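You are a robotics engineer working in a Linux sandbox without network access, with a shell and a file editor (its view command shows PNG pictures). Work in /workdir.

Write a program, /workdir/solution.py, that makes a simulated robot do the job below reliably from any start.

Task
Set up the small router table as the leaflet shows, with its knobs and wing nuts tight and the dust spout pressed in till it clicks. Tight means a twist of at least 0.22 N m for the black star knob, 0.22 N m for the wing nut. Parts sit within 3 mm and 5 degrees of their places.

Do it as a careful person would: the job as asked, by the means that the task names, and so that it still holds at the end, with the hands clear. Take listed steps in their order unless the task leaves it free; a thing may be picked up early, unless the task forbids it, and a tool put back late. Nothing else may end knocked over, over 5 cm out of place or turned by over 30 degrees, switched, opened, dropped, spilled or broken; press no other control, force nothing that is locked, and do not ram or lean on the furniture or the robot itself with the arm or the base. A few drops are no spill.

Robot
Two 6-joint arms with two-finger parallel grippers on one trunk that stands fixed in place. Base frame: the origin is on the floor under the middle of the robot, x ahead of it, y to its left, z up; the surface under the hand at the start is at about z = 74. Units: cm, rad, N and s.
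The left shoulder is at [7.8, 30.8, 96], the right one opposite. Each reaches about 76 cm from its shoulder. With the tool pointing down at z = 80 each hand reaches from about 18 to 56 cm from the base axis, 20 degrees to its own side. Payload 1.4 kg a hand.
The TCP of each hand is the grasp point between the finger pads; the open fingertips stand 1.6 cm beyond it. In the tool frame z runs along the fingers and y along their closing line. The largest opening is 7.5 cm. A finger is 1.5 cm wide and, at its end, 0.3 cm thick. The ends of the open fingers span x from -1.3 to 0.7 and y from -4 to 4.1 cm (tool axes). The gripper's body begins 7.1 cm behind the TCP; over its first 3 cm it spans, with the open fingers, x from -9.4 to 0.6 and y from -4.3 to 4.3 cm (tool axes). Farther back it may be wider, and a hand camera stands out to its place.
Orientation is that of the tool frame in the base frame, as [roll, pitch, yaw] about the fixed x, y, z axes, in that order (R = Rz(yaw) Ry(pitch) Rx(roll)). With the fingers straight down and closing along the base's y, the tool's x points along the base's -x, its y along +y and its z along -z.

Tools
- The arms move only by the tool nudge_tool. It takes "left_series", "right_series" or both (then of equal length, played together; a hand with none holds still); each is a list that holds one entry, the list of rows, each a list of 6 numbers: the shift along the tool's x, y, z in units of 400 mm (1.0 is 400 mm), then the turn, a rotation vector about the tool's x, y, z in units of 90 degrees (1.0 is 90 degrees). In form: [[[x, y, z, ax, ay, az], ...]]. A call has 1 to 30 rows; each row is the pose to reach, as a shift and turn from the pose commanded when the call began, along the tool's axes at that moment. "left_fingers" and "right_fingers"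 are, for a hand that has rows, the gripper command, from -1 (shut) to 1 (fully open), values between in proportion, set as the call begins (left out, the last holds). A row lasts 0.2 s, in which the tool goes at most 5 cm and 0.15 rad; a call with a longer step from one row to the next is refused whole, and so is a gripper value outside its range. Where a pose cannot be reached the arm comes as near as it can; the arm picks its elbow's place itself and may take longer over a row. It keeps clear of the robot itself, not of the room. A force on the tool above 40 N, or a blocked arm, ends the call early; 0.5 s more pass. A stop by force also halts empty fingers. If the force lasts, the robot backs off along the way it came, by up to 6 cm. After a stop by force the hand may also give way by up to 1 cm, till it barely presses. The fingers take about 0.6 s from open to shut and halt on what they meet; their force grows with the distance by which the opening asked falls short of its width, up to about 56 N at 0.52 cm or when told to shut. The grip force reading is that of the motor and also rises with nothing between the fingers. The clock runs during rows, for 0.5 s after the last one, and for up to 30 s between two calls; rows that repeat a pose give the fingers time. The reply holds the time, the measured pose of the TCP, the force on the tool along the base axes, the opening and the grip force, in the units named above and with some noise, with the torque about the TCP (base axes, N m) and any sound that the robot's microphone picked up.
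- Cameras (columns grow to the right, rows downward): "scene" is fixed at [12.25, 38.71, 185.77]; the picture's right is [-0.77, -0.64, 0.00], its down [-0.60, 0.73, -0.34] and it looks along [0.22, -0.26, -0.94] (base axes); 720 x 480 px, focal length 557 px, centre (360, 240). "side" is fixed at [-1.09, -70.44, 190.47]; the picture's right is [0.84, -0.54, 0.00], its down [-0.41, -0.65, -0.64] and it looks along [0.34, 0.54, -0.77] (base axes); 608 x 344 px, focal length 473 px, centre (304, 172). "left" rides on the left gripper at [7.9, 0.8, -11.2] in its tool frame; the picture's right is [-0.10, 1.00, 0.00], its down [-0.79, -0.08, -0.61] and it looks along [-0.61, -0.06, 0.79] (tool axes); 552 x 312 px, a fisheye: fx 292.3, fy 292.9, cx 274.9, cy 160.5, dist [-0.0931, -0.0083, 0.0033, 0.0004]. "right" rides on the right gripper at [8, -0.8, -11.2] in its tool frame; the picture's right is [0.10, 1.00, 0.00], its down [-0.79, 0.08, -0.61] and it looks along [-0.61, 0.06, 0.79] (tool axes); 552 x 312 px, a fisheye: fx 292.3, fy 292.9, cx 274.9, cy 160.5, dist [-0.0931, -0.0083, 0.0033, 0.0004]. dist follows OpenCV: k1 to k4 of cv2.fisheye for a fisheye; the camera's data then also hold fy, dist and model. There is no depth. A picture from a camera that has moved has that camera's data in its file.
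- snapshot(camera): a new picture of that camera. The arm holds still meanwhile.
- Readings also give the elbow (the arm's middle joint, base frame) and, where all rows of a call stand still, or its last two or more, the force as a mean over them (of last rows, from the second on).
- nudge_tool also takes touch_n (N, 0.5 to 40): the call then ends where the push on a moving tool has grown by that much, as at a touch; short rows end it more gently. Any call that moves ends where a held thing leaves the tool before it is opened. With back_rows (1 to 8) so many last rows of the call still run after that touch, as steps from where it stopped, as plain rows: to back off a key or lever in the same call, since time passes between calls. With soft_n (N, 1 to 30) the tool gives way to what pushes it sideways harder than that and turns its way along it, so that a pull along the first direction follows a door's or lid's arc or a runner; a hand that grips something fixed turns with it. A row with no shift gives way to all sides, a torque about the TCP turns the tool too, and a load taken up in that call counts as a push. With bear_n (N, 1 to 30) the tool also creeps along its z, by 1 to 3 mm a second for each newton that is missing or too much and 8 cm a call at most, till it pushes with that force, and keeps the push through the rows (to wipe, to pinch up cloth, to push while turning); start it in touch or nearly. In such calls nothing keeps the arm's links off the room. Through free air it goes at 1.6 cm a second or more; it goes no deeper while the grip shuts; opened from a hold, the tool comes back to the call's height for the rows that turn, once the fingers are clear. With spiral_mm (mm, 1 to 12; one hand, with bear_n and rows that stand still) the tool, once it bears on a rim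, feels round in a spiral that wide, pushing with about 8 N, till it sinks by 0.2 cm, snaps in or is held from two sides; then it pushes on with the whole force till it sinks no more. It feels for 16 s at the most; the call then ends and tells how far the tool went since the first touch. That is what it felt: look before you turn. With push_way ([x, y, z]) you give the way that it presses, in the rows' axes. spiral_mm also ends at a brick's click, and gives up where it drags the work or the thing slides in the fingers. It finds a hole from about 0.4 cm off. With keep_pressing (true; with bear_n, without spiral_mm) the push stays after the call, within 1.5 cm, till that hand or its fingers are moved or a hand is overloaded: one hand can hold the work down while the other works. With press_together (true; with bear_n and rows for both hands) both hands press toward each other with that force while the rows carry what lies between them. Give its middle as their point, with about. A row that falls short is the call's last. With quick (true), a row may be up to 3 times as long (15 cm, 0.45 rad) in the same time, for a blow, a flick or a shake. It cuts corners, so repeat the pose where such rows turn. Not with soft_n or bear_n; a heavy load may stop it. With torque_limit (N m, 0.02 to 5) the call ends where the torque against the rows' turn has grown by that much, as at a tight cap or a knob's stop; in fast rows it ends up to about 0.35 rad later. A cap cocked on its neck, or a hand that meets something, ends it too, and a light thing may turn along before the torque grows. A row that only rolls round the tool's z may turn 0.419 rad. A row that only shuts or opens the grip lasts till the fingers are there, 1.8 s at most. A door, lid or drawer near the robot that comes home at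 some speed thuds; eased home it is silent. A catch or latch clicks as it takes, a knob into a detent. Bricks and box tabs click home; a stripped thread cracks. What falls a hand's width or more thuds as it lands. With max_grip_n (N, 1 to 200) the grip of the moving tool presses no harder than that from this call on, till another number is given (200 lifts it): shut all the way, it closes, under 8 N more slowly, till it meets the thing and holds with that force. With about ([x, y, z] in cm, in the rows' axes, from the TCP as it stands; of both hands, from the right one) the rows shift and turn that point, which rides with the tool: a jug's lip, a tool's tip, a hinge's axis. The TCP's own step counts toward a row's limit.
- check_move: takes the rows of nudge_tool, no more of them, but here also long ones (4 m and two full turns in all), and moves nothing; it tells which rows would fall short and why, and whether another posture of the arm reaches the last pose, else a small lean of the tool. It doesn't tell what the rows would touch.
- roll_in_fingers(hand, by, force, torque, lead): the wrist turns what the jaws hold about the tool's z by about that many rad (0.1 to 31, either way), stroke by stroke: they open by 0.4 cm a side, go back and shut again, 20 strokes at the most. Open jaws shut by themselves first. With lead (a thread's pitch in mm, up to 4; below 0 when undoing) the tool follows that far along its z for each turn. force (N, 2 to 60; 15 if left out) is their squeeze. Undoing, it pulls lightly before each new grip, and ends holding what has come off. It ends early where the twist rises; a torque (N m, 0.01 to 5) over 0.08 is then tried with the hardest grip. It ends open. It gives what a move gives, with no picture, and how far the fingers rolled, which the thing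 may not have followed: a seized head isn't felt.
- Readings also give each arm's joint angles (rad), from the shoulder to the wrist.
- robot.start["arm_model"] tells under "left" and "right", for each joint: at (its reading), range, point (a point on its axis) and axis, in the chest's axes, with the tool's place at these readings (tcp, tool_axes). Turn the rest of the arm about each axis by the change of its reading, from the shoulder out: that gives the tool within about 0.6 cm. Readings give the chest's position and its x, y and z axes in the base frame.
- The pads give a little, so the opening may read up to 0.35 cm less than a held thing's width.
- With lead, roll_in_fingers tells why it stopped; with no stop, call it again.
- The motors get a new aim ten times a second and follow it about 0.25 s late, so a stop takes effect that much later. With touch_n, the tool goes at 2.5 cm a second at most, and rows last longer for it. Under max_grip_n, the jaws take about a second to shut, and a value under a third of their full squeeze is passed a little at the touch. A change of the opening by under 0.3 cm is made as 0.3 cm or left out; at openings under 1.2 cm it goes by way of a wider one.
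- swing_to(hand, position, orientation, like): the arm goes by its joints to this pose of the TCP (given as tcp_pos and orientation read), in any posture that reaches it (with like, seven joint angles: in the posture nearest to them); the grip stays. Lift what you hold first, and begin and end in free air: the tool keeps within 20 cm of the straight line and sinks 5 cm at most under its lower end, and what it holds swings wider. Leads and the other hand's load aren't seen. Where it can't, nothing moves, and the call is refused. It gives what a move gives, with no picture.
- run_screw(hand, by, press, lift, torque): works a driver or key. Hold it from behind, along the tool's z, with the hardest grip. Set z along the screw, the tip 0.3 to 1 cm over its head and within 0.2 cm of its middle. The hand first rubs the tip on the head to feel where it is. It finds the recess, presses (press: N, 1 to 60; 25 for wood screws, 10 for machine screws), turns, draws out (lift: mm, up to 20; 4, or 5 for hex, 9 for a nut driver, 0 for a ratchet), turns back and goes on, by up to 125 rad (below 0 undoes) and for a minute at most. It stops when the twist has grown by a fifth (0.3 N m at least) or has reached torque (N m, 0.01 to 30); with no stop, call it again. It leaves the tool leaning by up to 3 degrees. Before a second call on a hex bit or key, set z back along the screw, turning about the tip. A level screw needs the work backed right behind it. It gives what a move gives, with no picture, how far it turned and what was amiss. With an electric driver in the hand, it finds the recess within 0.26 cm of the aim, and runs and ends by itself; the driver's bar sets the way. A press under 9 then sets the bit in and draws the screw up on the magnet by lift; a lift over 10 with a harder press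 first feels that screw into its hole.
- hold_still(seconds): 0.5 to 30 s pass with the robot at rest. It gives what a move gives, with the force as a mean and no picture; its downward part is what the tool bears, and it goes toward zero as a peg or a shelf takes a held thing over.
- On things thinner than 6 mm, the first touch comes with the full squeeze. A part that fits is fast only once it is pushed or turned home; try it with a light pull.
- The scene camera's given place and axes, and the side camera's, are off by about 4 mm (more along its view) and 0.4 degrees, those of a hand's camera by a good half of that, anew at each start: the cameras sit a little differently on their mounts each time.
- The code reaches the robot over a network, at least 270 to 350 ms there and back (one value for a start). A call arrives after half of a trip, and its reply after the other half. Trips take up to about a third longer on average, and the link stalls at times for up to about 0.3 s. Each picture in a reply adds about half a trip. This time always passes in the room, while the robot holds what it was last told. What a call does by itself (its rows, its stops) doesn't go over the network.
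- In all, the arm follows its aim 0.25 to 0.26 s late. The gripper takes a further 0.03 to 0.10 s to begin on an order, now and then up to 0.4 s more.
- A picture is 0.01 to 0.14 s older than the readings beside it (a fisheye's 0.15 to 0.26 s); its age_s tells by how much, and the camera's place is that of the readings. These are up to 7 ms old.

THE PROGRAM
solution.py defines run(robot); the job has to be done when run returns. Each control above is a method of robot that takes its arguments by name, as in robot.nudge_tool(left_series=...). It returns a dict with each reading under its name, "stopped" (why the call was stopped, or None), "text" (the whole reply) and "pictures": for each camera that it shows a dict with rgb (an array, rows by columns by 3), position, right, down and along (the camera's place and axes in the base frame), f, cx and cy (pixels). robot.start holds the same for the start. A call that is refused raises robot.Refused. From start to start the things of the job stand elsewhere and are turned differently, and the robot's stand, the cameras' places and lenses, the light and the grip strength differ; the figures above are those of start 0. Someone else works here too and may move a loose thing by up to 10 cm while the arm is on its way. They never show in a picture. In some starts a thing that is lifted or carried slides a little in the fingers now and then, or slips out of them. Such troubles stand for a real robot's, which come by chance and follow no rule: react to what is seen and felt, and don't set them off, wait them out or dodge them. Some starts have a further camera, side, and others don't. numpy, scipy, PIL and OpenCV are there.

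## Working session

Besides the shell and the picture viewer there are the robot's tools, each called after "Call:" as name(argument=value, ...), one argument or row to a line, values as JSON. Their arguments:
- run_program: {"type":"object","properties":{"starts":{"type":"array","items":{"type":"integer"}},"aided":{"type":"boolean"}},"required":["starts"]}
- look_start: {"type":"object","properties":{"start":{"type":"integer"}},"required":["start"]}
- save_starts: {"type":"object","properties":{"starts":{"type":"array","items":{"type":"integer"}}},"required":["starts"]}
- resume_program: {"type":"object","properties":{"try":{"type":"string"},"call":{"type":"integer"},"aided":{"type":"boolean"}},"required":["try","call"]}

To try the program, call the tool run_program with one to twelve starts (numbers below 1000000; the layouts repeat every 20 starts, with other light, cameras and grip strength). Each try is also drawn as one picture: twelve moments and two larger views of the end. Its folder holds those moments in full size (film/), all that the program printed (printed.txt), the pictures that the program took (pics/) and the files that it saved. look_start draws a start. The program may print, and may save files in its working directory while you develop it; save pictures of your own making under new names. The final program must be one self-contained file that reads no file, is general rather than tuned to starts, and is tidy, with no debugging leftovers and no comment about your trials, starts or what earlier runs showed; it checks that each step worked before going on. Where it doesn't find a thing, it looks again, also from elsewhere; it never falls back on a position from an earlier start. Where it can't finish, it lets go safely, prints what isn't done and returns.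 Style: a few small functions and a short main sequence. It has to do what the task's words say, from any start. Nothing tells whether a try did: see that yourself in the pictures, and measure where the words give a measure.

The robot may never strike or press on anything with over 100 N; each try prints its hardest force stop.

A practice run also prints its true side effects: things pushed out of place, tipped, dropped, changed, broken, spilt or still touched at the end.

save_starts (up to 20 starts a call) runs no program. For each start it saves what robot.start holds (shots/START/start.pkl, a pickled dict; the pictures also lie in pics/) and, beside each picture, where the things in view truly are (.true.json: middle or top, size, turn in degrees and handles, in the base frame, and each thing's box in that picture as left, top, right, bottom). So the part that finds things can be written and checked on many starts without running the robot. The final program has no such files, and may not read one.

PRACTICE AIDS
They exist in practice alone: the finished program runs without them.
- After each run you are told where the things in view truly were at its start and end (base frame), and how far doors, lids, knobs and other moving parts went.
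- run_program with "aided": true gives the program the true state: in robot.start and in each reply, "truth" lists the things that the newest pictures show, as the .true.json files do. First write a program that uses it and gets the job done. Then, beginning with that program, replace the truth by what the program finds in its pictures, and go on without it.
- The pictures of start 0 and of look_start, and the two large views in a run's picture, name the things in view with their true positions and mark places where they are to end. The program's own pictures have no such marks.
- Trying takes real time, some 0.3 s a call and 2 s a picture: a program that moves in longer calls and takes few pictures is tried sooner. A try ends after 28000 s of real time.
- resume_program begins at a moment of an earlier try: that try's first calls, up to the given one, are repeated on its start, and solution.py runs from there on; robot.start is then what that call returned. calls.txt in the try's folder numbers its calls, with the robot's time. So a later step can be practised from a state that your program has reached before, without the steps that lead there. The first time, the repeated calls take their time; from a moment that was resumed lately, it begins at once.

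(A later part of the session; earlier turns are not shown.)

```bash
cd /workdir; cat src/h_plan.py src/f_kinds.py
```

```text
# ---------------------------------------------------------------- planning

LEAD = 1.8  # how much wider than a grip the fingers open
PLUMB = unit(np.array([-4.4, 0, -24]))  # the way from the TCP to the wrist, in the hand's frame
SIGHT = np.geomspace([1, 1e-3, -1], [8, 1e-3, -14], 10)  # the camera's line of sight


def clearances(arm, q, balls, things, most=4):
    """For each posture, the least gap from the arm and its balls to the things, and that to the bench."""
    _, elbow, wrist, hand = (arm.base() @ T for T in links(q + arm.error[:6]))
    points = np.concatenate([at(hand, balls[:, :3]), at(wrist, [[0, 0, 0]]), at(elbow, [[0, 0, 11], [0, 0, 18]])], -2)
    radii = np.r_[balls[:, 3], 4, 4, 4]
    return gaps_to(things, points, radii, most).min(-1), (points[..., 2] - radii).min(-1) - BENCH


def strain(q):
    """How awkward postures are: near the joints' ends or near full stretch."""
    room, bend = np.minimum(q - LOW, HIGH - q), q[..., 2]
    return np.where((room.min(-1) < .025) | (bend < .6), np.inf, (60 * (.12 - room).clip(0) ** 2).sum(-1) + 20 * (1 - bend).clip(0) ** 2)


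def grasps(part):
    """The hand's poses in the part's frame, with their widths and costs."""
    found = []
    for *middle, way, width, cost in part.kind.grips:
        pitches = np.arange(-35, 35)[:70 // len(part.kind.spins) + 1 if way is Z else None] * .09
        for flip in (0, pi)[:1 + (len(part.kind.spins) == 1 or way is Z)]:
            G = shift(*middle) @ turn(np.cross(Y, way), pi / 2) @ turn(Z, flip) @ DOWN @ turn(Y, pitches) @ shift(.1, 0, -.9)
            balls = gripper_balls(width + .6)
            gaps = Thing(part.name, np.eye(4)).gaps(at(G, balls[:, :3]), balls[:, 3])
            found += [(g, width, cost) for g in G[gaps.min(1) > 0]]
    return [np.array(column) for column in zip(*found)]


def hands_at(part, T, G):
    """The hand's poses for grasps G of the part at T, raised till the fingertips clear what it rests on."""
    hands = T @ G
    return shift(z=(part.body.floor(T) + .05 - at(hands, TIPS)[..., 2].min(-1)).clip(0)) @ hands


def grasp_costs(arm, part, poses, things, choice, rise=0):
    """The costs of taking the part and those of putting it down, each by pose, by spin of the part and by grasp.
    With rise, the part must come down so far."""
    G, widths, poor = choice
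    poses = poses[:, None] @ part.kind.spins
    up = np.einsum('psi,gij->psgj', poses[..., 2, :3], G[:, :3, :3])
    costs, lean = np.full(up.shape[:3], np.inf), np.arccos((up @ PLUMB).clip(-1, 1))
    p, s, g = np.nonzero((lean < (part.kind.lean if rise else 1.1)) & (abs(up[..., 1]) < .55))
    hands = hands_at(part, poses[p, s], G[g])
    q = arm.solve(hands)
    cost = strain(q) + poor[g] + lean[p, s, g] ** 2 * (12 if rise else 1) + 3 * up[p, s, g, 1] ** 2
    cost += strain(arm.solve(shift(z=rise) @ hands @ shift(z=-4))) + strain(arm.solve(shift(z=rise + 2) @ hands @ shift(z=-1)))
    cost += bool(rise) * (.3 * (q[:, 5] + .2).clip(0) * (part.name in THREADS) + 8 * (1.3 - q[:, 2]).clip(0) ** 2) + arm.dislike(q)
    cost += 3 * (gaps_to(things, at(hands, SIGHT), 0, .3).min(1) < .3)
    for width in set(widths):
        chosen = np.isfinite(cost) & (widths[g] == width)
        if chosen.any():
            balls = gripper_balls(min(width + LEAD * .7, 7.5))
            gap, bench = clearances(arm, q[chosen], np.vstack([balls, balls[32:] - [0, 0, 4, 0]]), things, 1)
            cost[chosen] += np.where((gap < 0) | (bench < -.2), np.inf, 2 * (1 - gap).clip(0) ** 2 + 5 * (-bench).clip(0))
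    costs[p, s, g] = cost
    return np.array([costs + 15 * (.55 - up @ unit(SIGHT[-1])).clip(0) ** 2, costs])  # a flat view tells little


def stages(shop, part, things):
    """Free poses where the part may be put down: in reach of the left arm, of both arms, and of the right one."""
    lying = np.vstack([part.kind.lying(down, pi / 8) for down in part.kind.downs])
    spots = plane(shop.bench.min(0), shop.bench.max(0), BENCH + 1, 2.5).reshape(-1, 3)
    spots = spots[(gaps_to(things, spots) > 2.5) & (inside(shop.bench, spots) > 3.5) & (spots[:, 0] < 62)]
    poses = part.body.resting(shift(*np.moveaxis(spots[:, None] - part.body.middle(lying), -1, 0)) @ lying)
    points = at(poses, part.body.edges[::len(part.body.edges) // 30, :3])
    room = np.minimum(gaps_to(things, points), inside(shop.bench, points) - 1).min(2)
    left, right = ((abs(arm.distance(spots) - 40) - 6).clip(0) for arm in shop.arms)
    chosen = [shop.table.T @ shift(x) @ turn(Z, [0, pi] * (part.name == 'fence')) for x in (-4, 4)]  # between the studs
    for far in (left, np.maximum(left, right)) * 6 + (right,) * 2:
        best = (room.max(1) - .04 * far ** 2 - 99 * (room.max(1) < 1.5)).argmax()
        chosen.append(poses[best][room[best] > 1.5])
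        room[norm(spots - spots[best], axis=1) < 4] = 0
    return np.vstack(chosen)


def first_leg(shop, part, goal, keep_off=(), ignored=()):
    """The cheapest way to the goal, by the bench if need be; without a goal, to any free spot. Gives the first arm,
    its grasp, the width, where the part goes and whether that is the goal; or None."""
    things, choice = shop.others(part, *ignored), grasps(part)
    poses = np.array([part.T, *stages(shop, part, things + list(keep_off))])
    costs = np.array([grasp_costs(arm, part, poses, things, choice) for arm in shop.arms])
    left = np.zeros(len(poses))
    if goal is not None:
        final = grasp_costs(shop.arms[0], part, goal[None], things, choice, part.kind.travel)
        costs, poses = np.concatenate([costs, [final, final + np.inf]], 2), np.vstack([poses, [goal]])
        left = np.r_[left + np.inf, 0]
    takes, puts = costs.min(3).swapaxes(0, 1)
    for _ in range(4):
        onward = puts + left[:, None] + 1.5
        left = np.minimum(left, (takes + onward[:, 1:].min(1, initial=np.inf, keepdims=True)).min((0, 2)))
    total = takes[:, :1] + onward[:, 1:]
    if np.isinf(total.min(initial=np.inf)):
        log('plan', part.name, 'NONE', part.middle(), 'take', takes[:, 0].min(1), 'goal', puts[0, -1].min(), len(poses))  #dev
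        return None
    a, stage, g = np.unravel_index(total.argmin(), total.shape)
    take, put = part.kind.spins[costs[a, [0, 1], [0, stage + 1], :, g].argmin(1)]
    log('plan', part.name, part.middle()[:2], len(poses), 'cost', total.min().round(1), shop.arms[a].name, 'first', takes[a, 0, g].round(1), 'to', 'goal' if goal is not None and stage == len(poses) - 2 else poses[stage + 1][:2, 3], puts[a, stage + 1, g].round(1), 'lean', *(np.degrees(np.arccos(max(-1, min(1, -(T @ choice[0][g])[2, 2])))).round() for T in (part.T @ take, poses[stage + 1] @ put)))  #dev
    return shop.arms[a], take @ choice[0][g], choice[1][g], poses[stage + 1] @ put @ inv(take), goal is not None and stage == len(poses) - 2


def curve(knots, t):
    return np.c_[(1 - t) ** 3, 3 * t * (1 - t) ** 2, 3 * t * t * (1 - t), t ** 3] @ knots


def route(shop, arm, end):
    """Joint angles along a short way to the end that keeps the hand, and what it holds, clear of the things."""
    start, rng, balls = arm.angles(), np.random.default_rng(0), gripper_balls(arm.width)
    if arm.held:
        outline = at(arm.held.T, arm.held.body.edges[::9, :3])
        balls = np.vstack([balls, np.c_[outline, np.full(len(outline), .1)]])
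    knots = np.tile([start, start, end, end], (70, 1, 1))
    knots[:, 1:3] += np.array([[1], [-1]]) * (end - start) * rng.uniform(0, .4, (70, 2, 1)) ** 1.5
    knots[1:, 1:3, 1:4] += rng.uniform(0, 1, (69, 2, 1)) * (rng.normal([.1, 1.2, 1.1], .25, (69, 2, 3)) - knots[1:, 1:3, 1:4])
    for spread in (.15, .1, .1, .05, .05):
        knots[:, 1:3] = knots[:, 1:3].clip(LOW + .05, HIGH - .05)
        paths = curve(knots, np.r_[0, eased(11)])
        gaps = np.minimum(*clearances(arm, paths, balls, shop.things))
        lengths = norm(np.diff(paths, axis=1) * [45, 45, 35, 25, 25, 25], axis=2).sum(1)
        costs = lengths + 10 * ((3.5 - gaps).clip(0) ** 2).sum(1) + 300 * (.8 - gaps).clip(0).sum(1)
        if arm.held:
            costs += 5 * (3 - inside(shop.bench, (arm.foot @ links(paths)[3])[..., :3, 3])).clip(0).sum(1)
        best = costs.argmin()
        chosen, gaps, length = knots[best].copy(), gaps[best], lengths[best]
        if gaps[3:-3].min() > 2.5 and not arm.held:
            break
        knots[:] = chosen
        knots[1:, 1:3] += rng.normal(0, spread, (69, 2, 6))
    log('route', arm.name, (arm.foot @ links(end)[3])[:3, 3], 'len', length.round(), 'gap', gaps[[0, -1]], gaps[1:-1].min().round(1))  #dev
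    if gaps.min() < min(0, gaps[0]) - .2 or np.minimum(end - LOW, HIGH - end).min() < -.03:
        raise Trouble(f'there is no free way for the {arm.name} arm')
    return curve(chosen, eased(length / 4.5))


def park(shop, arm):
    q = np.array([np.sign(arm.foot[1, 3]) * 1.4, .1, 1.55, 1.4, 0, 0])
    if abs(arm.angles() - q).max() > .2:
        arm.follow(route(shop, arm, q))


def travel(shop, arm, T, opening=None):
    """Takes the hand to T, with the other arm out of the way."""
    park(shop, shop.arms[arm is shop.arms[0]])
    arm.width = min(opening or arm.width, 7.5)
    arm.follow(route(shop, arm, arm.solve(T)), opening=opening)


def viewpoint(shop, arm, points, distance, posture=None):
    """A pose of the hand from which its camera sees the points from about so far: steeply, or with this roll and lean."""
    rolls, leans, sides, far, down = combinations(np.arange(-4, 5) * .42, np.arange(-1, 6) * .19, (-.4, 0, .4), np.arange(7) * 3 + distance, (.33, .5))
    middle = points.mean(0)
    hands = shift(*middle) @ turn(Z, arm.bearing(middle) + sides) @ turn(Y, -leans) @ DOWN @ turn(Z, rolls)
    hands = hands @ shift(far * np.sin(down) - 8, 0, 11.2 - far * np.cos(down))
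    q, eyes = arm.solve(hands), (hands @ arm.mount)[:, :3, 3]
    cost = strain(q) + arm.dislike(q) + far / 12 + sides ** 2 + 4 * (1 - arm.field.shows(at(inv(hands), points)).mean(1))
    cost += (rolls - posture[0]) ** 2 + 3 * (leans - posture[1]) ** 2 if posture else .1 * rolls ** 2 - 5 * unit(eyes - middle)[:, 2]
    cost += (3 - np.minimum(*clearances(arm, q, gripper_balls(7.5), shop.things))).clip(0) ** 2 * 3
    for thing in shop.named('table', 'leaflet', 'fence'):
        if thing.gaps(middle) > .3:
            cost += 5 * thing.body.hides(at(inv(thing.T), middle), at(inv(thing.T), eyes), -.5)
    return hands[cost.argmin()]


# ---------------------------------------------------------------- the things of the job

class Kind:
    """A kind of thing: its colour, its turns that change nothing, the ways it can lie (the usual ones first), the ways
    to put it down, where to grip it, how far it slides home, how far the tool may lean for that, its weight, and the
    least share of its edges that a close view shows."""

    def __init__(self, colour, symmetry, rests=((X, 0),), usual=1, downs=(), grips=(), travel=0, lean=.8, weight=0, share=.35):
        self.colour, self.spins = np.array(colour), turn(Z, np.arange(symmetry) * 2 * pi / symmetry)
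        self.rests, self.usual = [turn(*rest) for rest in rests], usual
        self.downs = [turn(*down) for down in downs or rests[:min(usual, 2)]]
        self.grips, self.travel, self.lean, self.weight, self.share = grips, travel, lean, weight, share
        self.plain = np.clip(share + .31, .55, .66)  # the share that leaves no doubt

    def lying(self, rest, step):
        """The poses in which it lies in this way, turned in steps of this angle."""
        return turn(Z, np.arange(0, 6.28 / (len(self.spins) if abs(rest[2, 2]) > .999 else 1), step)) @ rest


# A colour is log(red / green), log(blue / green) and log(green), less the bench's, then how far each may stray.
# A grip is its middle (x, y, z), the direction in which the fingers close, its width and how poor it is.
WHITE, BLACK = (.23, .16, .8, .13, .15, .5), (.22, .18, -.6, .12, .15, .65)
KINDS = dict(
    table=Kind(WHITE, 1), leaflet=Kind((.25, .05, .7, .16, .25, .55), 1), rack=Kind((.45, -.1, .05, .18, .22, .4), 2),
    stud=Kind(WHITE, 24, grips=[(0, 0, .6, X, .6, 0)]),
    fence=Kind((.29, -.1, .55, .13, .2, .65), 1, travel=2.7, weight=2.5, share=.48,
               grips=[(0, -.8, 2.5, X, 6, 0), (0, -4, 4.45, Y, 1.4, .6), *((x, -4, 3.3, Y, 1.4, 1.5) for x in (-5, 5))]),
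    washer=Kind((.23, .16, .68, .13, .15, .65), 24, grips=[(0, 0, .4, X, 2.4, 0)], travel=1.5, share=.27),
    knob=Kind(BLACK, 6, [(X, 0), (X, pi), (X, 1)], grips=[(0, 0, 1.8, X, 3.6, 0)], travel=.7, lean=.3, share=.2),
    spout=Kind(BLACK, 24, [(Y, 0), (Y, 1.65), (Y, pi)], 2, travel=1.2, lean=.2, share=.23,
               grips=[(0, 0, 3.2, Y, 3.4, 0), (0, 0, 2.6, Z, 5.2, 1)]),
    riser=Kind((.46, -.15, .45, .16, .22, .45), 2, grips=[(0, 0, .6, Y, 3.6, 0)], travel=3),
    featherboard=Kind((.42, -.9, .5, .25, .6, .6), 1, grips=[(0, 0, .6, Y, 5.6, 0)], travel=1.8),
    nut=Kind((.23, .13, .1, .13, .2, 1.4), 2, [(X, 0), (X, pi / 2), (X, 1.99)], 3, [(X, .2), (X, pi / 2)], travel=.5, lean=.2, share=.18,
             grips=[(0, 0, 1.6, X, 3.6, 0), (0, 0, .85, Z, 1.7, 1.5)]),
    guard=Kind((.72, -.55, .05, .3, .75, .7), 1, [(X, .37), (X, 0), (X, -pi / 2), (X, 2.46)], travel=1.2,
               grips=[(x, 1.3, 2.7, Y, 1.4, abs(x) / 9) for x in (-2.2, 0, 2.2)]),
    block=Kind((1, .08, -.3, .45, .22, .7), 2, [(Y, 0), (Y, pi / 2), (Y, .8), (Y, pi), (X, pi / 2)], 3, [(Y, 0), (Y, pi / 2), (Y, 1.9)], travel=1.2,
               grips=[(0, 0, 2.5, X, 2.8, 0), (0, 0, 2.5, Y, 4.8, .1)]))

FENCE = shift(0, 5.25, 0)
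STEPS = [('fence', FENCE), ('washer', shift(11, 7.15, 1.2)), ('washer', shift(-11, 7.15, 1.2)),
         ('knob', shift(11, 7.15, 2)), ('knob', shift(-11, 7.15, 2)), ('spout', FENCE @ shift(0, -.1, 2.4)),
         ('riser', shift(0, -7.68, 0)), ('featherboard', shift(0, -6.48, 1.2)),
         ('nut', shift(3.5, -7.68, 2.4)), ('nut', shift(-3.5, -7.68, 2.4)),
         ('guard', FENCE @ shift(0, -5.3, 3.6)), ('block', shift(-12.5, -3.2, -1.2))]
THREADS = dict(knob=(.125, 2 * pi / 3), nut=(.09, pi))  # the pitch, and the angle of a stroke
HANDLES = np.array([(3.5, -7.68, 1.4), (-3.5, -7.68, 1.4), (11, 7.15, 1.3), (-11, 7.15, 1.3), (0, 5.15, 2.4)])  # studs, spout


class Thing:
    """Something on the bench or, with T in the hand's frame, in a hand. The score tells how clearly it was seen."""
    fast = clicked = False  # on its way home, it no longer comes off; it has clicked home
    turned = 0  # how far it has been screwed on

    def __init__(self, name, T, score=1):
        self.name, self.T, self.score, self.body, self.kind = name, T, score, SHAPES[name], KINDS.get(name)

    def middle(self):
        return self.body.middle(self.T)

    def on_top(self):
        return self.middle()[2] > TOP - 1

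    def without(self, unwanted):
        """The thing without those of its solids whose corners are unwanted."""
        rest = Thing(self.name, self.T)
        rest.body = Body(1)
        for corners in self.body.corners:
            if not unwanted(corners):
                rest.body.solid(corners)
        return rest

    def gaps(self, points, radii=0):
        return gaps_to([self], points, radii)


def gaps_to(things, points, radii=0, most=4):
    """How far these balls are from the nearest of the things, up to so much."""
    def near(chosen, corners):
        for column, low, high in zip(columns[::-1], corners.min(0)[::-1], corners.max(0)[::-1]):
            chosen = chosen[abs(column[chosen] - (low + high) / 2) - radii[chosen] < (high - low) / 2 + most]
        return chosen

    columns, radii = points.reshape(-1, 3).T.copy(), np.broadcast_to(radii, points.shape[:-1]).ravel()
    gaps, every = np.full(len(radii), most, float), np.arange(len(radii))
    for thing in things:
        about = near(every, at(thing.T, np.vstack(thing.body.corners)))
        for planes, corners in zip(thing.body.solids, thing.body.corners) if len(about) else ():
            chosen, planes = near(about, at(thing.T, corners)), planes @ inv(thing.T)
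            gaps[chosen] = np.minimum(gaps[chosen], (planes[:, :3] @ columns[:, chosen] + planes[:, 3:]).max(0) - radii[chosen])
    return gaps.reshape(points.shape[:-1])


class Shop:
    """The arms, the steps still to do and all that is known to be about."""

    def __init__(self, robot):
        self.robot, self.arms, self.steps = robot, [Arm(robot, 'left'), Arm(robot, 'right')], list(STEPS)
        self.things, self.table, self.bench, self.cameras = [Thing('trunk', np.eye(4))], None, None, {}
        self.begun, self.stowed = False, 0  # the next part has been at its place; how many were moved aside for it
        self.lost = {}  # where parts lay before they went out of sight beside the table

    def others(self, *these):
        return [thing for thing in self.things if thing not in these]

    def named(self, *names):
        return [thing for thing in self.things if thing.name in names]

    def loose(self):
        return self.named(*dict(STEPS))

    def lacking(self, least=-2):
        """The names of the things that are not known with more than this score."""
        wanted = Counter(['rack'] + [name for name, _ in self.steps])
        return list((wanted - Counter(thing.name for thing in self.things if thing.score > least)).elements())

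    def nearest(self, point):
        return min(self.arms, key=lambda arm: arm.distance(point))

    def cover(self, thing):
        """What may hide the thing in a picture."""
        held = [(arm.held.body, arm.hand() @ arm.held.T) for arm in self.arms if arm.held and arm.held is not thing]
        return held + [(other.body, other.T) for other in self.others(thing) if other.kind]
```

```bash
cd /workdir; cat src/g_find.py; cat sv.py | head -40; ls runs/039_start99 runs/039_start99/pics | head -80
```

```text
# ---------------------------------------------------------------- finding things

LYING, ASTRAY = within(.5, .5, .15, .02, .02, .07), within(.6, .6, .4, .1, .1, .12)  # how well a part's pose is known


def tints(view):
    """Each pixel's colour against the bench's, and where the bench shows."""
    logs = np.log(view.rgb + 8) @ np.array([[1, 0, 0], [-1, -1, 1], [0, 1, 0]], 'f4')
    green = view.free & (logs[..., 0] < -.08) & (logs[..., 1] < -.05)
    logs -= np.median(logs[green], 0) if green.any() else 0
    logs[logs[..., 2] < -1.35] = BLACK[:3]
    return logs, green


def plane(low, high, z, cell):
    return np.dstack(np.meshgrid(*(np.arange(a, b, cell) for a, b in zip(low, high)), z))


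def bench_outline(view):
    points = plane((10, -70), (90, 110), BENCH, .5)
    green = sample(tints(view)[1].astype('u1'), view.pixel(points), cv2.INTER_NEAREST)
    return cv2.convexHull(points[cv2.morphologyEx(green, cv2.MORPH_OPEN, np.ones((9, 9))) > 0][:, :2].astype('f4'))[:, 0]


def silhouette(eye, body, T, cell):
    """The body as seen from eye, on the plane through its middle, and a rim round it."""
    middle, mask = body.middle(T), np.zeros((52, 52), 'u1')
    for patch in body.patches:
        rays = at(T, patch) - eye
        points = eye + rays * (middle[2] - eye[2]) / rays[:, 2:] - middle
        cv2.fillConvexPoly(mask, cv2.convexHull(((points[:, :2] / cell + 26) * 8).clip(-9e3, 9e3).astype('i4')), 1, cv2.LINE_8, 3)
    return mask.ravel(), (cv2.dilate(mask, np.ones((7, 7))) - mask).ravel()


def rough_fits(view, body, crops, ray, poses, cell):
    """The best of these poses for the blot at the end of a ray, and the best the other way round: scores, shares and
    poses. The crops hold how like the body's colour and how well seen the plane is, for 25 by 25 shifts."""
    eye, middles = view.T[:3, 3], body.middle(poses)
    poses = shift(*(eye + ray * (middles[:, 2:] - eye[2]) / ray[2] - middles).T) @ poses
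    masks = np.array([silhouette(eye, body, T, cell) for T in poses], 'f4').T
    (fill, seen), (spill, around) = (crops @ (masks[:, k] / (masks[:, k].sum(0) + 1)) for k in (0, 1))
    scores = fill / np.maximum(seen, .75) * (1 - spill / np.maximum(around, .75) - .5 * (.75 - around).clip(0))
    poses, scores = shift(*(np.array(np.divmod(scores.argmax(0), 25)[::-1]) - 12) * cell) @ poses, scores.max(0)
    best, reaches = np.argsort(-scores)[:4 if view.k else 2], np.geomspace(max(3, 1.3 * cell * view.f[0] / norm(ray)), 1, 5)
    for half in {0, len(poses) // 2}:
        fits = [(scores[k], *refine(view, body, poses[k], LYING, reaches=reaches)[1::-1]) for k in (best + half) % len(poses) if scores[k] > .25]
        yield from sorted(fits, key=merit)[-1:]


def merit(fit):
    return fit[0] * (.3 + .7 * fit[1])


def candidates(view, name, area, ground, hints):
    """Things of this kind that the view may show in an area: found by colour and outline, fitted by their edges."""
    body, kind, found = SHAPES[name], KINDS[name], []
    like = view.free / (1 + (((tints(view)[0] - kind.colour[:3]) / kind.colour[3:]) ** 2).sum(-1) ** 3)
    if ground == TOP and name == 'washer':  # white on white shows only by its edges
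        like = view.free * (view.distances.min(0) < 2)
    hints = [hint.T[None] for hint in hints if hint.name == name]
    rests, cell = hints + [body.resting(kind.lying(rest, pi / 18), ground) for rest in kind.rests], body.size() / 36
    points = plane(area.min(0) - 39 * cell - 2, area.max(0) + 39 * cell + 2, body.middle(rests[len(hints)][0])[2], cell)
    layers = [sample(layer.astype('f4'), pixels) for pixels in [view.pixel(points)] for layer in (like, view.free)]
    soft = cv2.GaussianBlur(layers[0] * (inside(area, points) > -1.5), (0, 0), 7)
    for row, column in np.argwhere((soft == cv2.dilate(soft, np.ones((15, 15)))) & (soft > .1)):
        window = [layer[row - 38:row + 38, column - 38:column + 38] for layer in layers]
        window[0] = np.maximum(window[0], binary_fill_holes(window[0] > .5) * window[1])
        crops = np.lib.stride_tricks.sliding_window_view(window, (52, 52), (1, 2)).reshape(2, 25 * 25, -1)
        fits = [(score * (1 if rest < len(hints) + kind.usual else .8), share, T) for rest, poses in enumerate(rests)
                for score, share, T in rough_fits(view, body, crops, points[row, column] - view.T[:3, 3], poses, cell)]
        for n, (score, _, T) in enumerate(sorted(fits, key=merit)[:-5:-1] if view.k else ()):  # it may lean on something
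            if not n or score > .45 and max(fits, key=merit)[1] < .75:
                fits.append((score, *locate(view, body, T, LYING, ASTRAY)[1::-1]))
        found += [Thing(name, fit[2], merit(fit)) for fit in sorted(fits, key=merit)[-1:]]
        if fits: found[-1].dev = max(fits, key=merit)[:2]  #dev
    return found


def covers(view, thing, other):
    eye = view.T[:3, 3]
    return thing.body.hides(at(inv(thing.T), eye), at(inv(thing.T), [eye + 2 * (other.middle() - eye)]), 0)[0]


def find(view, names, area, ground=BENCH, hints=()):
    """The things of these names (one name for each) that the view shows. Hints are things as they lay before."""
    found, names = [], list(names)
    for thing in sorted((c for name in set(names) for c in candidates(view, name, area, ground, hints)), key=lambda c: -c.score):
        rivals = [other for other in found if other.name != 'rack' or thing.score < .4]
        if thing.score > .25 and thing.name in names and not any(covers(view, thing, o) or covers(view, o, thing) for o in rivals):
            names.remove(thing.name)
            found.append(thing)
    return found
exec(open('lib.py').read())
run=sys.argv[1]; D,files=load_run(run); ims=[]; import os
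for call in map(int,sys.argv[2:]):
    S=[s for s in D['shots'] if s['call']==call]
    v=View(picture(files[call])); items=[]
    for s in S:
        v.T=s['cam']; v.free=np.unpackbits(s['free'])[:v.free.size].reshape(v.free.shape)>0
        b=SHAPES[s['name']]
        if s.get('body'): b=Body(1); b.__dict__.update(s['body'])
        if s['T'] is not None: items.append((b,s['T'],inv(s['cam'])@s['T']))
    items=[(b,v.T@rel) for b,T,rel in items]
    im=overlay(v,items if not os.environ.get('RAW') else [],float(os.environ.get('S',1.5)),gamma=float(os.environ.get('G',.8))); cv2.putText(im,str(call),(5,20),0,.7,(0,255,255),2); ims.append(im)
grid(ims,int(os.environ.get('N',2)),'view/sv.png')
runs/039_start99:
calls.txt
film
film.png
log.pkl
log.txt
pics
printed.txt
solution.py

runs/039_start99/pics:
000_left.json
000_left.png
000_right.json
000_right.png
000_scene.json
000_scene.png
000_side.json
000_side.png
008_scene.json
008_scene.png
009_side.json
009_side.png
013_left.json
013_left.png
016_left.json
016_left.png
019_left.json
019_left.png
022_left.json
022_left.png
025_left.json
025_left.png
028_left.json
028_left.png
035_right.json
035_right.png
038_right.json
038_right.png
040_right.json
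040_right.png
043_right.json
043_right.png
046_right.json
046_right.png
048_right.json
048_right.png
056_left.json
056_left.png
059_left.json
059_left.png
061_left.json
061_left.png
066_left.json
066_left.png
070_left.json
070_left.png
079_left.json
079_left.png
081_left.json
081_left.png
085_left.json
085_left.png
094_scene.json
094_scene.png
095_side.json
095_side.png
099_left.json
099_left.png
105_scene.json
105_scene.png
106_side.json
106_side.png
110_left.json
110_left.png
114_left.json
114_left.png
116_left.json
116_left.png
118_left.json
```

```bash
cd /workdir; cat src/c_cam.py
```

```text
# ---------------------------------------------------------------- pictures

class View:
    """A picture, its lens and the camera's pose T (right, down, along)."""

    def __init__(self, picture):
        axes = np.array([picture['right'], picture['down'], picture['along']]).T
        self.T = pose(picture['position'], Rotation.from_matrix(axes))
        self.f = np.array([picture['f'], picture.get('fy', picture['f'])])
        self.c, self.k = np.array([picture['cx'], picture['cy']]), list(picture.get('dist', []))
        self.rgb = cv2.GaussianBlur(picture['rgb'].astype('f4'), (0, 0), .7)
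        v, u = np.indices(self.rgb.shape[:2])
        self.free = (np.hypot(u - self.c[0], v - self.c[1]) < .92 * self.f[0]) | (not self.k)

    def bend(self, a):
        return a * np.polyval([*self.k[::-1], 1], a * a)

    def pixel(self, points):
        v = (points - self.T[:3, 3]) @ self.T[:3, :3]
        r = norm(v[..., :2], axis=-1, keepdims=True) + 1e-9
        a = np.arctan2(r, v[..., 2:]).clip(0, 1.5)
        return v[..., :2] / r * (self.bend(a) if self.k else np.tan(a)) * self.f + self.c

    def shows(self, points):
        return sample(self.free.astype('u1'), self.pixel(points), cv2.INTER_NEAREST) > 0

    def blank(self, body, T, margin=1):
        """Leaves a body's picture out of the view."""
        mask = np.zeros(self.free.shape, 'u1')
        for corners in body.corners:
            outline = at(T, np.linspace(corners[:, None], corners, 5).reshape(-1, 3))
            outline = outline[(outline - self.T[:3, 3]) @ self.T[:3, 2] > 1]
            if len(outline):
                cv2.fillConvexPoly(mask, cv2.convexHull(self.pixel(outline).astype('i4')), 1)
        self.free = self.free & (cv2.dilate(mask, np.ones((2 * margin + 1,) * 2)) == 0)

    @cached_property
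    def distances(self):
        """For each of eight directions, how far each pixel is from an edge across that direction."""
        roots = cv2.GaussianBlur(np.sqrt(self.rgb + 8), (0, 0), .7) * 100
        right, down = (cv2.Sobel(roots, -1, *way).astype('i2') for way in ((1, 0), (0, 1)))
        edges, strongest = cv2.Canny(right, down, 50, 90, L2gradient=True) > 0, np.hypot(right, down).argmax(2)[..., None]
        angle = np.arctan2(*(np.take_along_axis(slope, strongest, 2)[..., 0] for slope in (down, right)))
        edges = edges & self.free & (abs(np.sin(angle - np.arange(8)[:, None, None] * pi / 8)) < .35)
        return np.array([cv2.distanceTransform(1 - layer.astype('u1'), cv2.DIST_L2, 3) for layer in edges])

    def edges(self, body, T, others):
        """The body's edges that can be seen here, past the other (body, pose) pairs."""
        eye, E = at(inv(T), self.T[:3, 3]), body.edges
        sight = unit(eye - E[:, :3])
        low, high = np.sort([(E[:, 6:9] * sight).sum(1), (E[:, 9:12] * sight).sum(1)], 0)
        E = E[np.where(E[:, 12], (low < 0) & (high > 0), (high > .12) & ((low < 0) | (low > .12)))]
        E = E[self.shows(at(T, E[:, :3])) & ~body.hides(eye, E[:, :3], .04 + body.bevel)]
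        for other, U in others:
            E = E[~other.hides(at(inv(U), self.T[:3, 3]), at(inv(U) @ T, E[:, :3]), -.12)]
        return E

    def across(self, E, T):
        """The edges' places, their pixels and the directions across them in the picture."""
        points = at(T, E[:, :3])
        uv = self.pixel(points)
        along = self.pixel(points + .01 * E[:, 3:6] @ T[:3, :3].T) - uv
        return points, uv, unit(along[:, ::-1] * [1, -1])


def sample(image, uv, how=cv2.INTER_LINEAR):
    flat = uv.reshape(-1, 2).astype('f4')
    padded = np.resize(flat, (len(flat) // 999 + 1, 999, 2))
    out = cv2.remap(image, padded, None, how).reshape(-1, *image.shape[2:])
    return out[:len(flat)].reshape(uv.shape[:-1] + image.shape[2:])


def edge_offsets(view, uv, across, reach):
    """How many pixels across each predicted edge the nearest real one lies, and how clear that is."""
    t = np.arange(-round(5 * reach) - 3, round(5 * reach) + 4) / 2
    line = sample(view.rgb, uv[:, None] + t[:, None] * across[:, None])
    slope = norm(line[:, 2:] - line[:, :-2], axis=2)
    a, b, c, t = slope[:, :-2], slope[:, 1:-1], slope[:, 2:], t[2:-2]
    peak = np.arange(len(uv)), (np.sqrt(b) * (b >= a) * (b > c) * np.exp(-.5 * (t / reach) ** 2)).argmax(1)
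    a, b, c = a[peak], b[peak], c[peak]
    fraction = ((a - c) / np.minimum(a - 2 * b + c, -1e-6)).clip(-1, 1) / 4
    faint = np.minimum(5 + .08 * line.mean((1, 2)), 12)
    return t[peak[1]] + fraction, (b / faint - .35).clip(0, 1) * (b >= a) * (b > c)


def pins_agree(view, T):
    """Less than 1 if the view shows the stop block's pins on another side than this pose has them, or lacks them there."""
    box, sides = Body(1).solid(SHAPES['block'].corners[0]), shift(z=2.4) @ turn(Y, np.arange(4) * pi / 2)
    points = at(sides, [(0, y + beside, -z) for y in (-1.4, 1.4) for z in (1.7, 2, 2.3) for beside in (-.65, 0, .65)]).reshape(-1, 3)
    seen = (view.shows(at(T, points)) & ~box.hides(at(inv(T), view.T[:3, 3]), points, 0)).reshape(4, 2, 3, 3).all(3)
    colours = np.log(sample(view.rgb, view.pixel(at(T, points))) + 25).reshape(4, 2, 3, 3, 3)
    contrast = (norm(np.diff(colours, axis=3), axis=4).min(3) * seen).max(2).prod(1) ** .5
    signs = np.interp(contrast, [.08, .2, .4, .9], [-.6, 0, 0, 1]) * (seen.sum(2).min(1) > (contrast < .2))
    return .3 ** (signs.max() - signs[0])


def refine(view, body, T, trust, others=(), prior=None, reaches=(4, 3, 2, 1.5, 1, 1)):
    """Fits the body's edges to the picture; they may seem swollen by a blur. Gives the pose, the share of edges met
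    and the fit's information."""
    prior, known = T if prior is None else prior, block_diag(trust, 1 / .03 ** 2)
    for reach in reaches:
        E = view.edges(body, T, others)
        if len(E) < 8:
            return T, 0, trust
        points, uv, across = view.across(E, T)
        offset, clear = edge_offsets(view, uv, across, reach)
        A = np.stack([((view.pixel(points + .01 * e) - uv) * across).sum(1) / .01 for e in (X, Y, Z)], 1)
        outward = (points - body.middle(T)) / body.size() * 2
        A, step = np.c_[A, np.cross(points - T[:3, 3], A), (A * outward).sum(1)], np.zeros(7)
        for _ in range(4):
            weighted = A.T * clear / (1 + (2 * (offset - A @ step) / reach) ** 2) ** 2 * min(1, 60 / len(E))
            step = np.linalg.solve(weighted @ A + known, weighted @ offset - known @ np.r_[between(prior, T), 0])
        T = moved(T, step[:6])
    share = (clear * (abs(offset - A @ step) < .8)).mean() * (pins_agree(view, T) if body is SHAPES['block'] and view.k else 1)
    return T, share, inv(inv(weighted @ A + known)[:6, :6])


def within(*spread):
    """The information of a pose that is known to within these shifts and turns."""
    return np.diag(1 / np.square(spread))


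def guesses(view, body, T, trust, others):
    """Poses near T at which the body's edges lie close to edges in the picture, each the best of a random search."""
    rng, E = np.random.default_rng(0), view.edges(body, T, others)
    E, spread = E[::len(E) // 150 + 1], np.linalg.cholesky(inv(trust))
    points, uv, across = view.across(E, T)
    ways = np.round(np.arctan2(*across.T[::-1]) * 8 / pi).astype(int) % 8
    while True:
        best = np.zeros((1, 6))
        for scale, kept in zip((1, .5, .3, .18, .1, .06), (30, 20, 10, 5, 3, 1)):
            draws = np.vstack([best, rng.choice(best, 600) + scale * rng.normal(size=(600, 6))])
            steps = draws @ spread.T
            pixels = view.pixel(at(shift(*(T[:3, 3] + steps[:, :3]).T) @ turn(steps[:, 3:]), points - T[:3, 3]))
            reach = 1 + scale * np.median(norm(pixels - uv, axis=2)) / norm(draws, axis=1).mean()
            u, v = np.moveaxis(pixels.round().clip(0, np.array(view.free.shape[::-1]) - 1).astype(int), 2, 0)
            scores = (1 / (1 + (view.distances[ways, v, u] / reach) ** 2)).mean(1) - .003 * (draws ** 2).sum(1)
            best = draws[scores.argsort()[-kept:]]
        yield moved(T, spread @ best[0])


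def locate(view, body, T, trust, loosely, others=(), prior=None):
    """Fits the body's edges from T on; where few are met, it is sought farther off, with looser trust."""
    fits, search = [refine(view, body, T, trust, others, prior)], guesses(view, body, T, loosely, others)
    while len(fits) < 5 and 0 < fits[0][1] and fits[-1][1] < .8:
        fits.append(refine(view, body, next(search), loosely, others, T, (3, 2, 1.5, 1, 1)))
    return max(fits, key=lambda fit: fit[1] + .1 * (fit is fits[0]))
```

```bash
cd /workdir; S=1.2 RAW=1 python3 sv.py 039_start99 69 73 82 104 2>&1 | tail -3
```

```text
(no output)
```

View /workdir/view/sv.png

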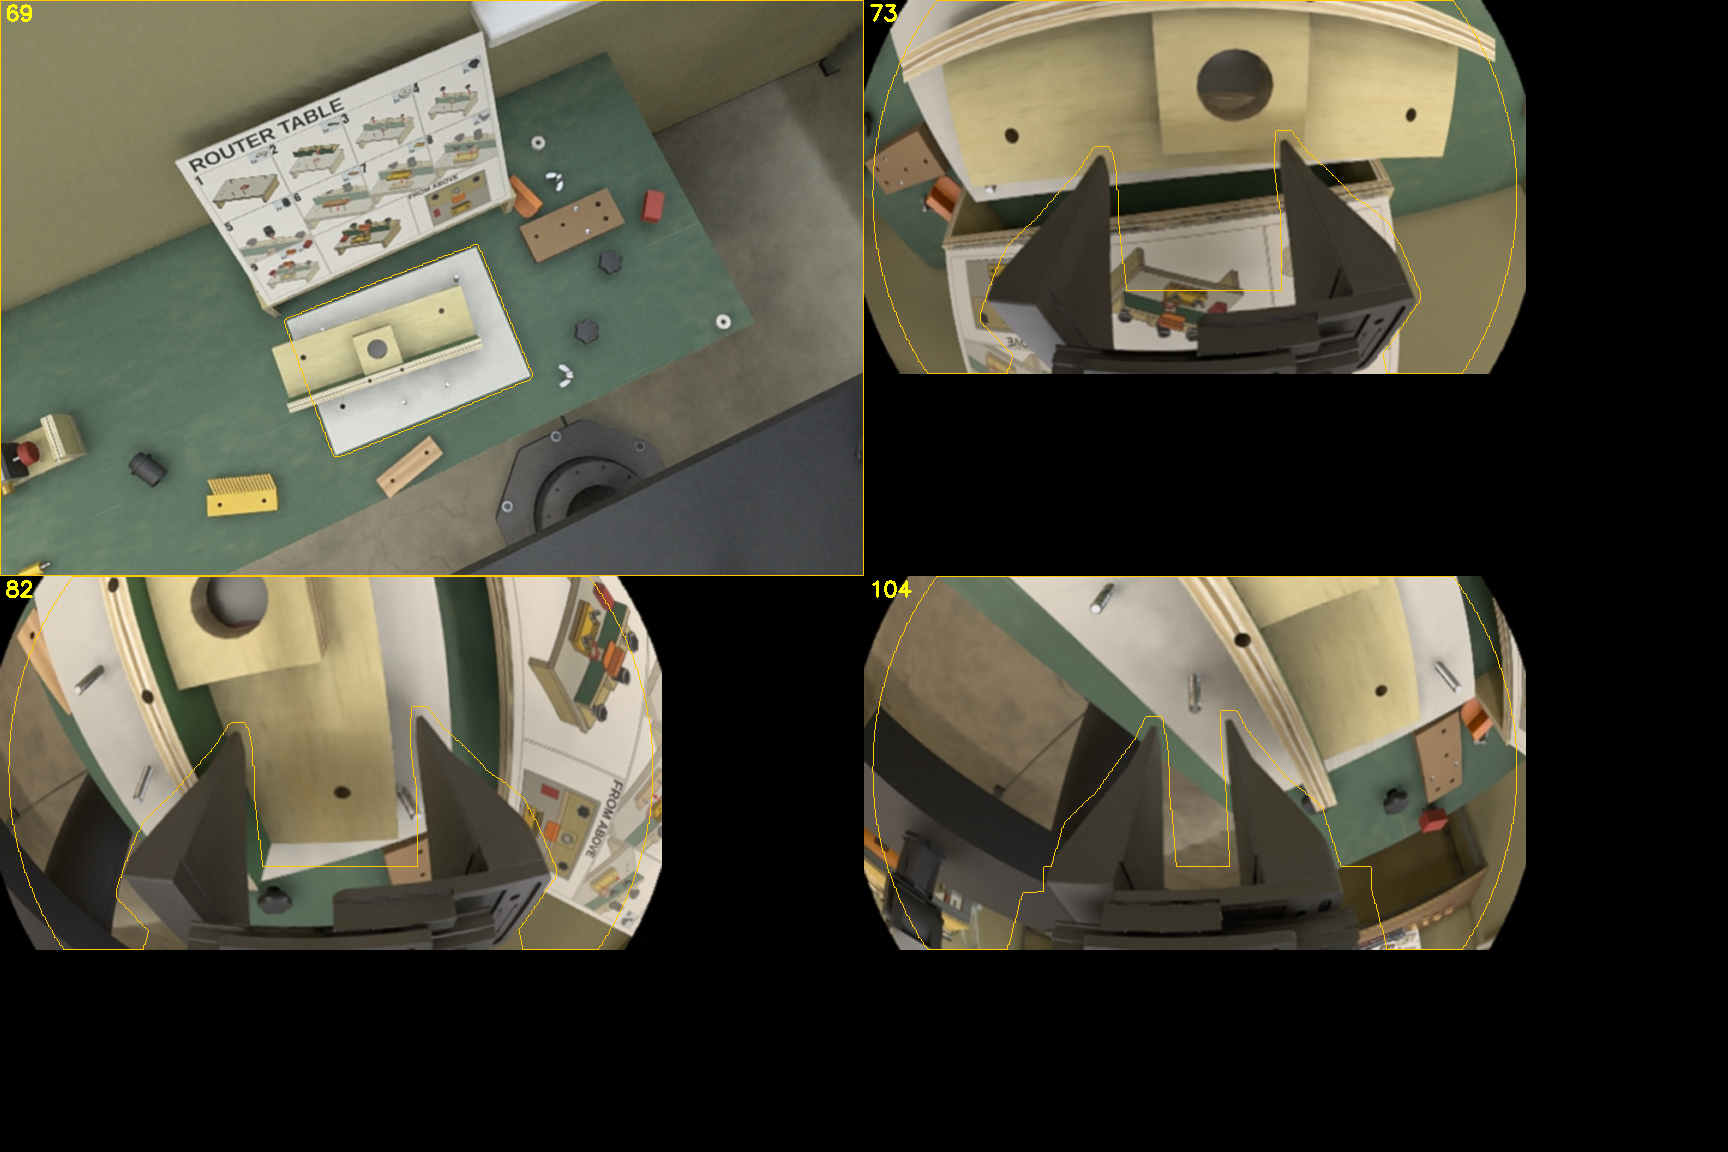

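```bash
cd /workdir; cat src/e_arm.py
```

```text
class Trouble(Exception):
    """Something that keeps a step from being done as planned."""


class Arm:
    """An arm and what is known of its errors: six joint offsets, the foot's shift and tilt, the camera's mount."""
    STIFFNESS = np.array([80, 80, 80, 10, 10, 10]) * 100  # N cm per rad

    def __init__(self, robot, name):
        self.robot, self.name, start = robot, name, robot.start
        self.foot = shift(*np.add(start['chest position'], [*start['arm_model'][name]['point'][0][:2], 0]))
        self.error = np.r_[.005, .01, .005, np.zeros(7), -.012, np.zeros(7)]
        self.known = within(.012, .01, .015, .05, .035, .04, 1.5, .8, .35, .004, .007, .001, *[.25] * 3, *[.004] * 3)
        self.friction, self.held, self.spurned = FRICTION.copy(), None, []
        self.read(start)
        self.mount = inv(self.foot @ links(self.q)[3]) @ View(start['pictures'][name]).T
        self.aim, self.field = self.q, self.view(start, np.eye(4), 7.5)

    def read(self, reply):
        T = pose(reply[self.name + '_tcp_pos'], Rotation.from_euler('xyz', reply[self.name + '_orientation']))
        self.q, self.width, self.reply = joints(inv(self.foot) @ T), reply[self.name + '_width'], reply
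        if self.held and 'snap' in str(reply.get('heard')):
            self.held.clicked = True

    def angles(self):
        return self.q - PLAY * np.tanh((self.aim - self.q) / .004)

    def base(self):
        return moved(self.foot, self.error[6:12])

    def hand(self):
        """Where the hand truly is."""
        return self.base() @ links(self.angles() + self.error[:6])[3]

    def camera(self, error=None):
        error = self.error if error is None else error
        return moved(self.foot, error[6:12]) @ links(self.angles() + error[:6])[3] @ moved(self.mount, error[12:])

    def doubt(self, T):
        """How far off, as a covariance, the camera may see a thing at T."""
        steps = [between(T, self.camera() @ inv(self.camera(self.error + change)) @ T) for change in np.linalg.cholesky(inv(self.known)).T]
        return np.transpose(steps) @ steps

    def solve(self, T):
        return joints(inv(self.base()) @ T) - self.error[:6]

    def distance(self, points):
        return norm(points[..., :2] - self.base()[:2, 3], axis=-1)

    def bearing(self, point):
        return np.arctan2(*(point - self.foot[:3, 3])[1::-1])

    def dislike(self, q):
        """A cost for postures like those in which something went wrong."""
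        return sum(2 * np.exp(-3 * ((q - other) ** 2).sum(-1)) for other in self.spurned)

    def view(self, reply, hand, width):
        """The picture from the hand's camera, with its true pose and with the gripper masked out."""
        view = View(reply['pictures'][self.name])
        view.T, view.free[-70:, 150:-130] = hand @ moved(self.mount, self.error[12:]), False
        view.blank(gripper(width), hand, 3)
        return view

    def look(self):
        return self.view(self.robot.snapshot(camera=self.name), self.hand(), self.width)

    def learn(self, view, seen, trust, T, doubt):
        """Updates the errors from a thing that the view puts at seen, and that is at T within doubt."""
        weight = np.linalg.cholesky(inv(inv(trust) + inv(within(*np.hypot(doubt, [.08] * 3 + [.003] * 3))))).T
        prior, sight = np.linalg.cholesky(self.known).T, inv(view.T) @ seen
        fit = least_squares(lambda error: np.r_[prior @ (error - self.error), weight @ between(T, self.camera(error) @ sight)],
                            self.error, x_scale=np.diag(self.known) ** -.5)
        log('learn', self.name, round(fit.cost, 1), between(T, seen) * [10, 10, 10, 1e3, 1e3, 1e3])  #dev
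        if fit.cost < 12:
            self.error, self.known = fit.x, fit.jac.T @ fit.jac
        view.T = self.camera()
        return view.T @ sight

    def settle(self):
        """Makes the measured pose the commanded one."""
        T, self.aim = self.foot @ links(self.q)[3], self.q
        with suppress(self.robot.Refused):
            self.read(self.robot.swing_to(hand=self.name, position=T[:3, 3].tolist(),
                                          orientation=Rotation.from_matrix(T[:3, :3]).as_euler('xyz').tolist()))

    def send(self, aims, opening):
        """Commands these joint angles, a row each."""
        aims = np.vstack([self.aim, np.clip(aims, LOW, HIGH)])
        hands = links(aims)[3]
        counts = [int(max(norm(d[:3]) / 4.4, norm(d[3:]) / .13, abs(change).max() / .13)) + 1
                  for d, change in zip(map(between, hands, hands[1:]), np.diff(aims, axis=0))]
        aims = np.vstack([np.linspace(a, b, n + 1)[1:] for a, b, n in zip(aims, aims[1:], counts)])
        fingers = {} if opening is None else {self.name + '_fingers': min(opening / 3.75 - 1, 1)}
        for part in np.array_split(aims, (len(aims) + 29) // 30):
            rows = [(between(np.eye(4), T) / np.repeat([40, pi / 2], 3)).tolist() for T in inv(links(self.aim)[3]) @ links(part)[3]]
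            try:
                self.read(self.robot.nudge_tool(**{self.name + '_series': [rows]}, **fingers))
            except self.robot.Refused as refusal:
                raise Trouble(str(refusal))
            self.aim, reply = part[-1], self.reply
            record(self)  #dev
            if reply['stopped'] or any('out of reach' in key for key in reply):
                log('STOP', {k: v for k, v in reply.items() if k != 'text' and isinstance(v, str)}, rd(self))  #dev
                self.settle()
                raise Trouble(f'the {self.name} arm was stopped')

    def jacobian(self, q):
        hands = links(q + np.vstack([np.zeros(6), 1e-5 * np.eye(6)]))[3]
        return np.array([between(hands[0], T) for T in hands[1:]]).T / 1e-5

    def follow(self, path, push=0 * Z, opening=None):
        """Takes the joints along a path, leading them by their friction and by their give under a load.
        Gives the way that each joint went last."""
        last, way, aims = self.angles(), np.zeros(6), []
        force = push + Z * (self.held.kind.weight if self.held else 0)
        for q in path:
            moving = abs(q - last) > .001
            way, last = np.where(moving, np.sign(q - last), way), np.where(moving, q, last)
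            out = links(q)[2][:2, 3] @ [np.cos(q[0]), np.sin(q[0])] - 24
            up, down = self.friction + np.outer([.0005, .0008], np.eye(6)[1]) * out
            aims.append(q + (up - down) / 2 + way * (up + down) / 2 + force @ self.jacobian(q)[:3] / self.STIFFNESS)
        self.send(aims + aims[-1:], opening)
        log('   follow', self.name, len(path), 'miss', between(self.base() @ links(path[-1] + self.error[:6])[3], self.hand()) * [10, 10, 10, 1e3, 1e3, 1e3])  #dev
        return way

    def straight(self, T, speed):
        """The joints' path that takes the hand straight to T, at about so many cm a row."""
        start = self.hand()
        step = between(start, T)
        shares = eased(max(norm(step[:3]), 30 * norm(step[3:]), 25 * abs(self.solve(T) - self.angles()).max()) / speed)
        return self.solve(np.array([moved(start, step * share) for share in shares]))

    def line(self, T, speed=3):
        """Moves the hand through free air, and learns the joints' friction from how far they fall short."""
        path, start = self.straight(T, speed), self.angles()
        way = self.follow(path) * (abs(path[-1] - start) > .005)
        self.friction += .3 * ((path[-1] - self.angles()) * way).clip(-.01, .01) * [way > 0, way < 0]
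        self.friction = self.friction.clip(.5 * FRICTION, 1.5 * FRICTION)

    def arrive(self, T, tolerance):
        """Sees to it that the hand is at T."""
        for _ in range(3):
            if norm(between(T, self.hand())[:3]) < tolerance:
                return
            if self.solve(T)[2] > .45:  # a straighter arm does not follow its aim
                self.line(T, 2)
        raise Trouble(f'the {self.name} hand does not get where it should')

    def press(self, T, push=0 * Z, speed=.5):
        """Moves the hand where it meets something, adding a push."""
        self.follow(self.straight(T, speed), push)

    def relax(self):
        self.follow([self.angles()])

    def holds(self):
        """Tells whether what the fingers grip stands a light pull."""
        start = self.hand()
        for rise in (.8, 1):
            self.press(shift(z=rise) @ start)
            log('pull', self.hand()[2, 3] - start[2, 3], rd(self))  #dev
            if self.hand()[2, 3] - start[2, 3] > rise / 2:
                return False
        self.press(start)
        return True

    def grip(self, opening):
        try:
            self.send([self.aim] * 2, opening)
        except Trouble:  # the arm sprang back as the fingers let go
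            self.send([self.aim] * 2, opening)


def eased(rows):
    t = np.linspace(0, 1, int(1.5 * rows) + 3)[1:]
    return t * t * (3 - 2 * t)
```

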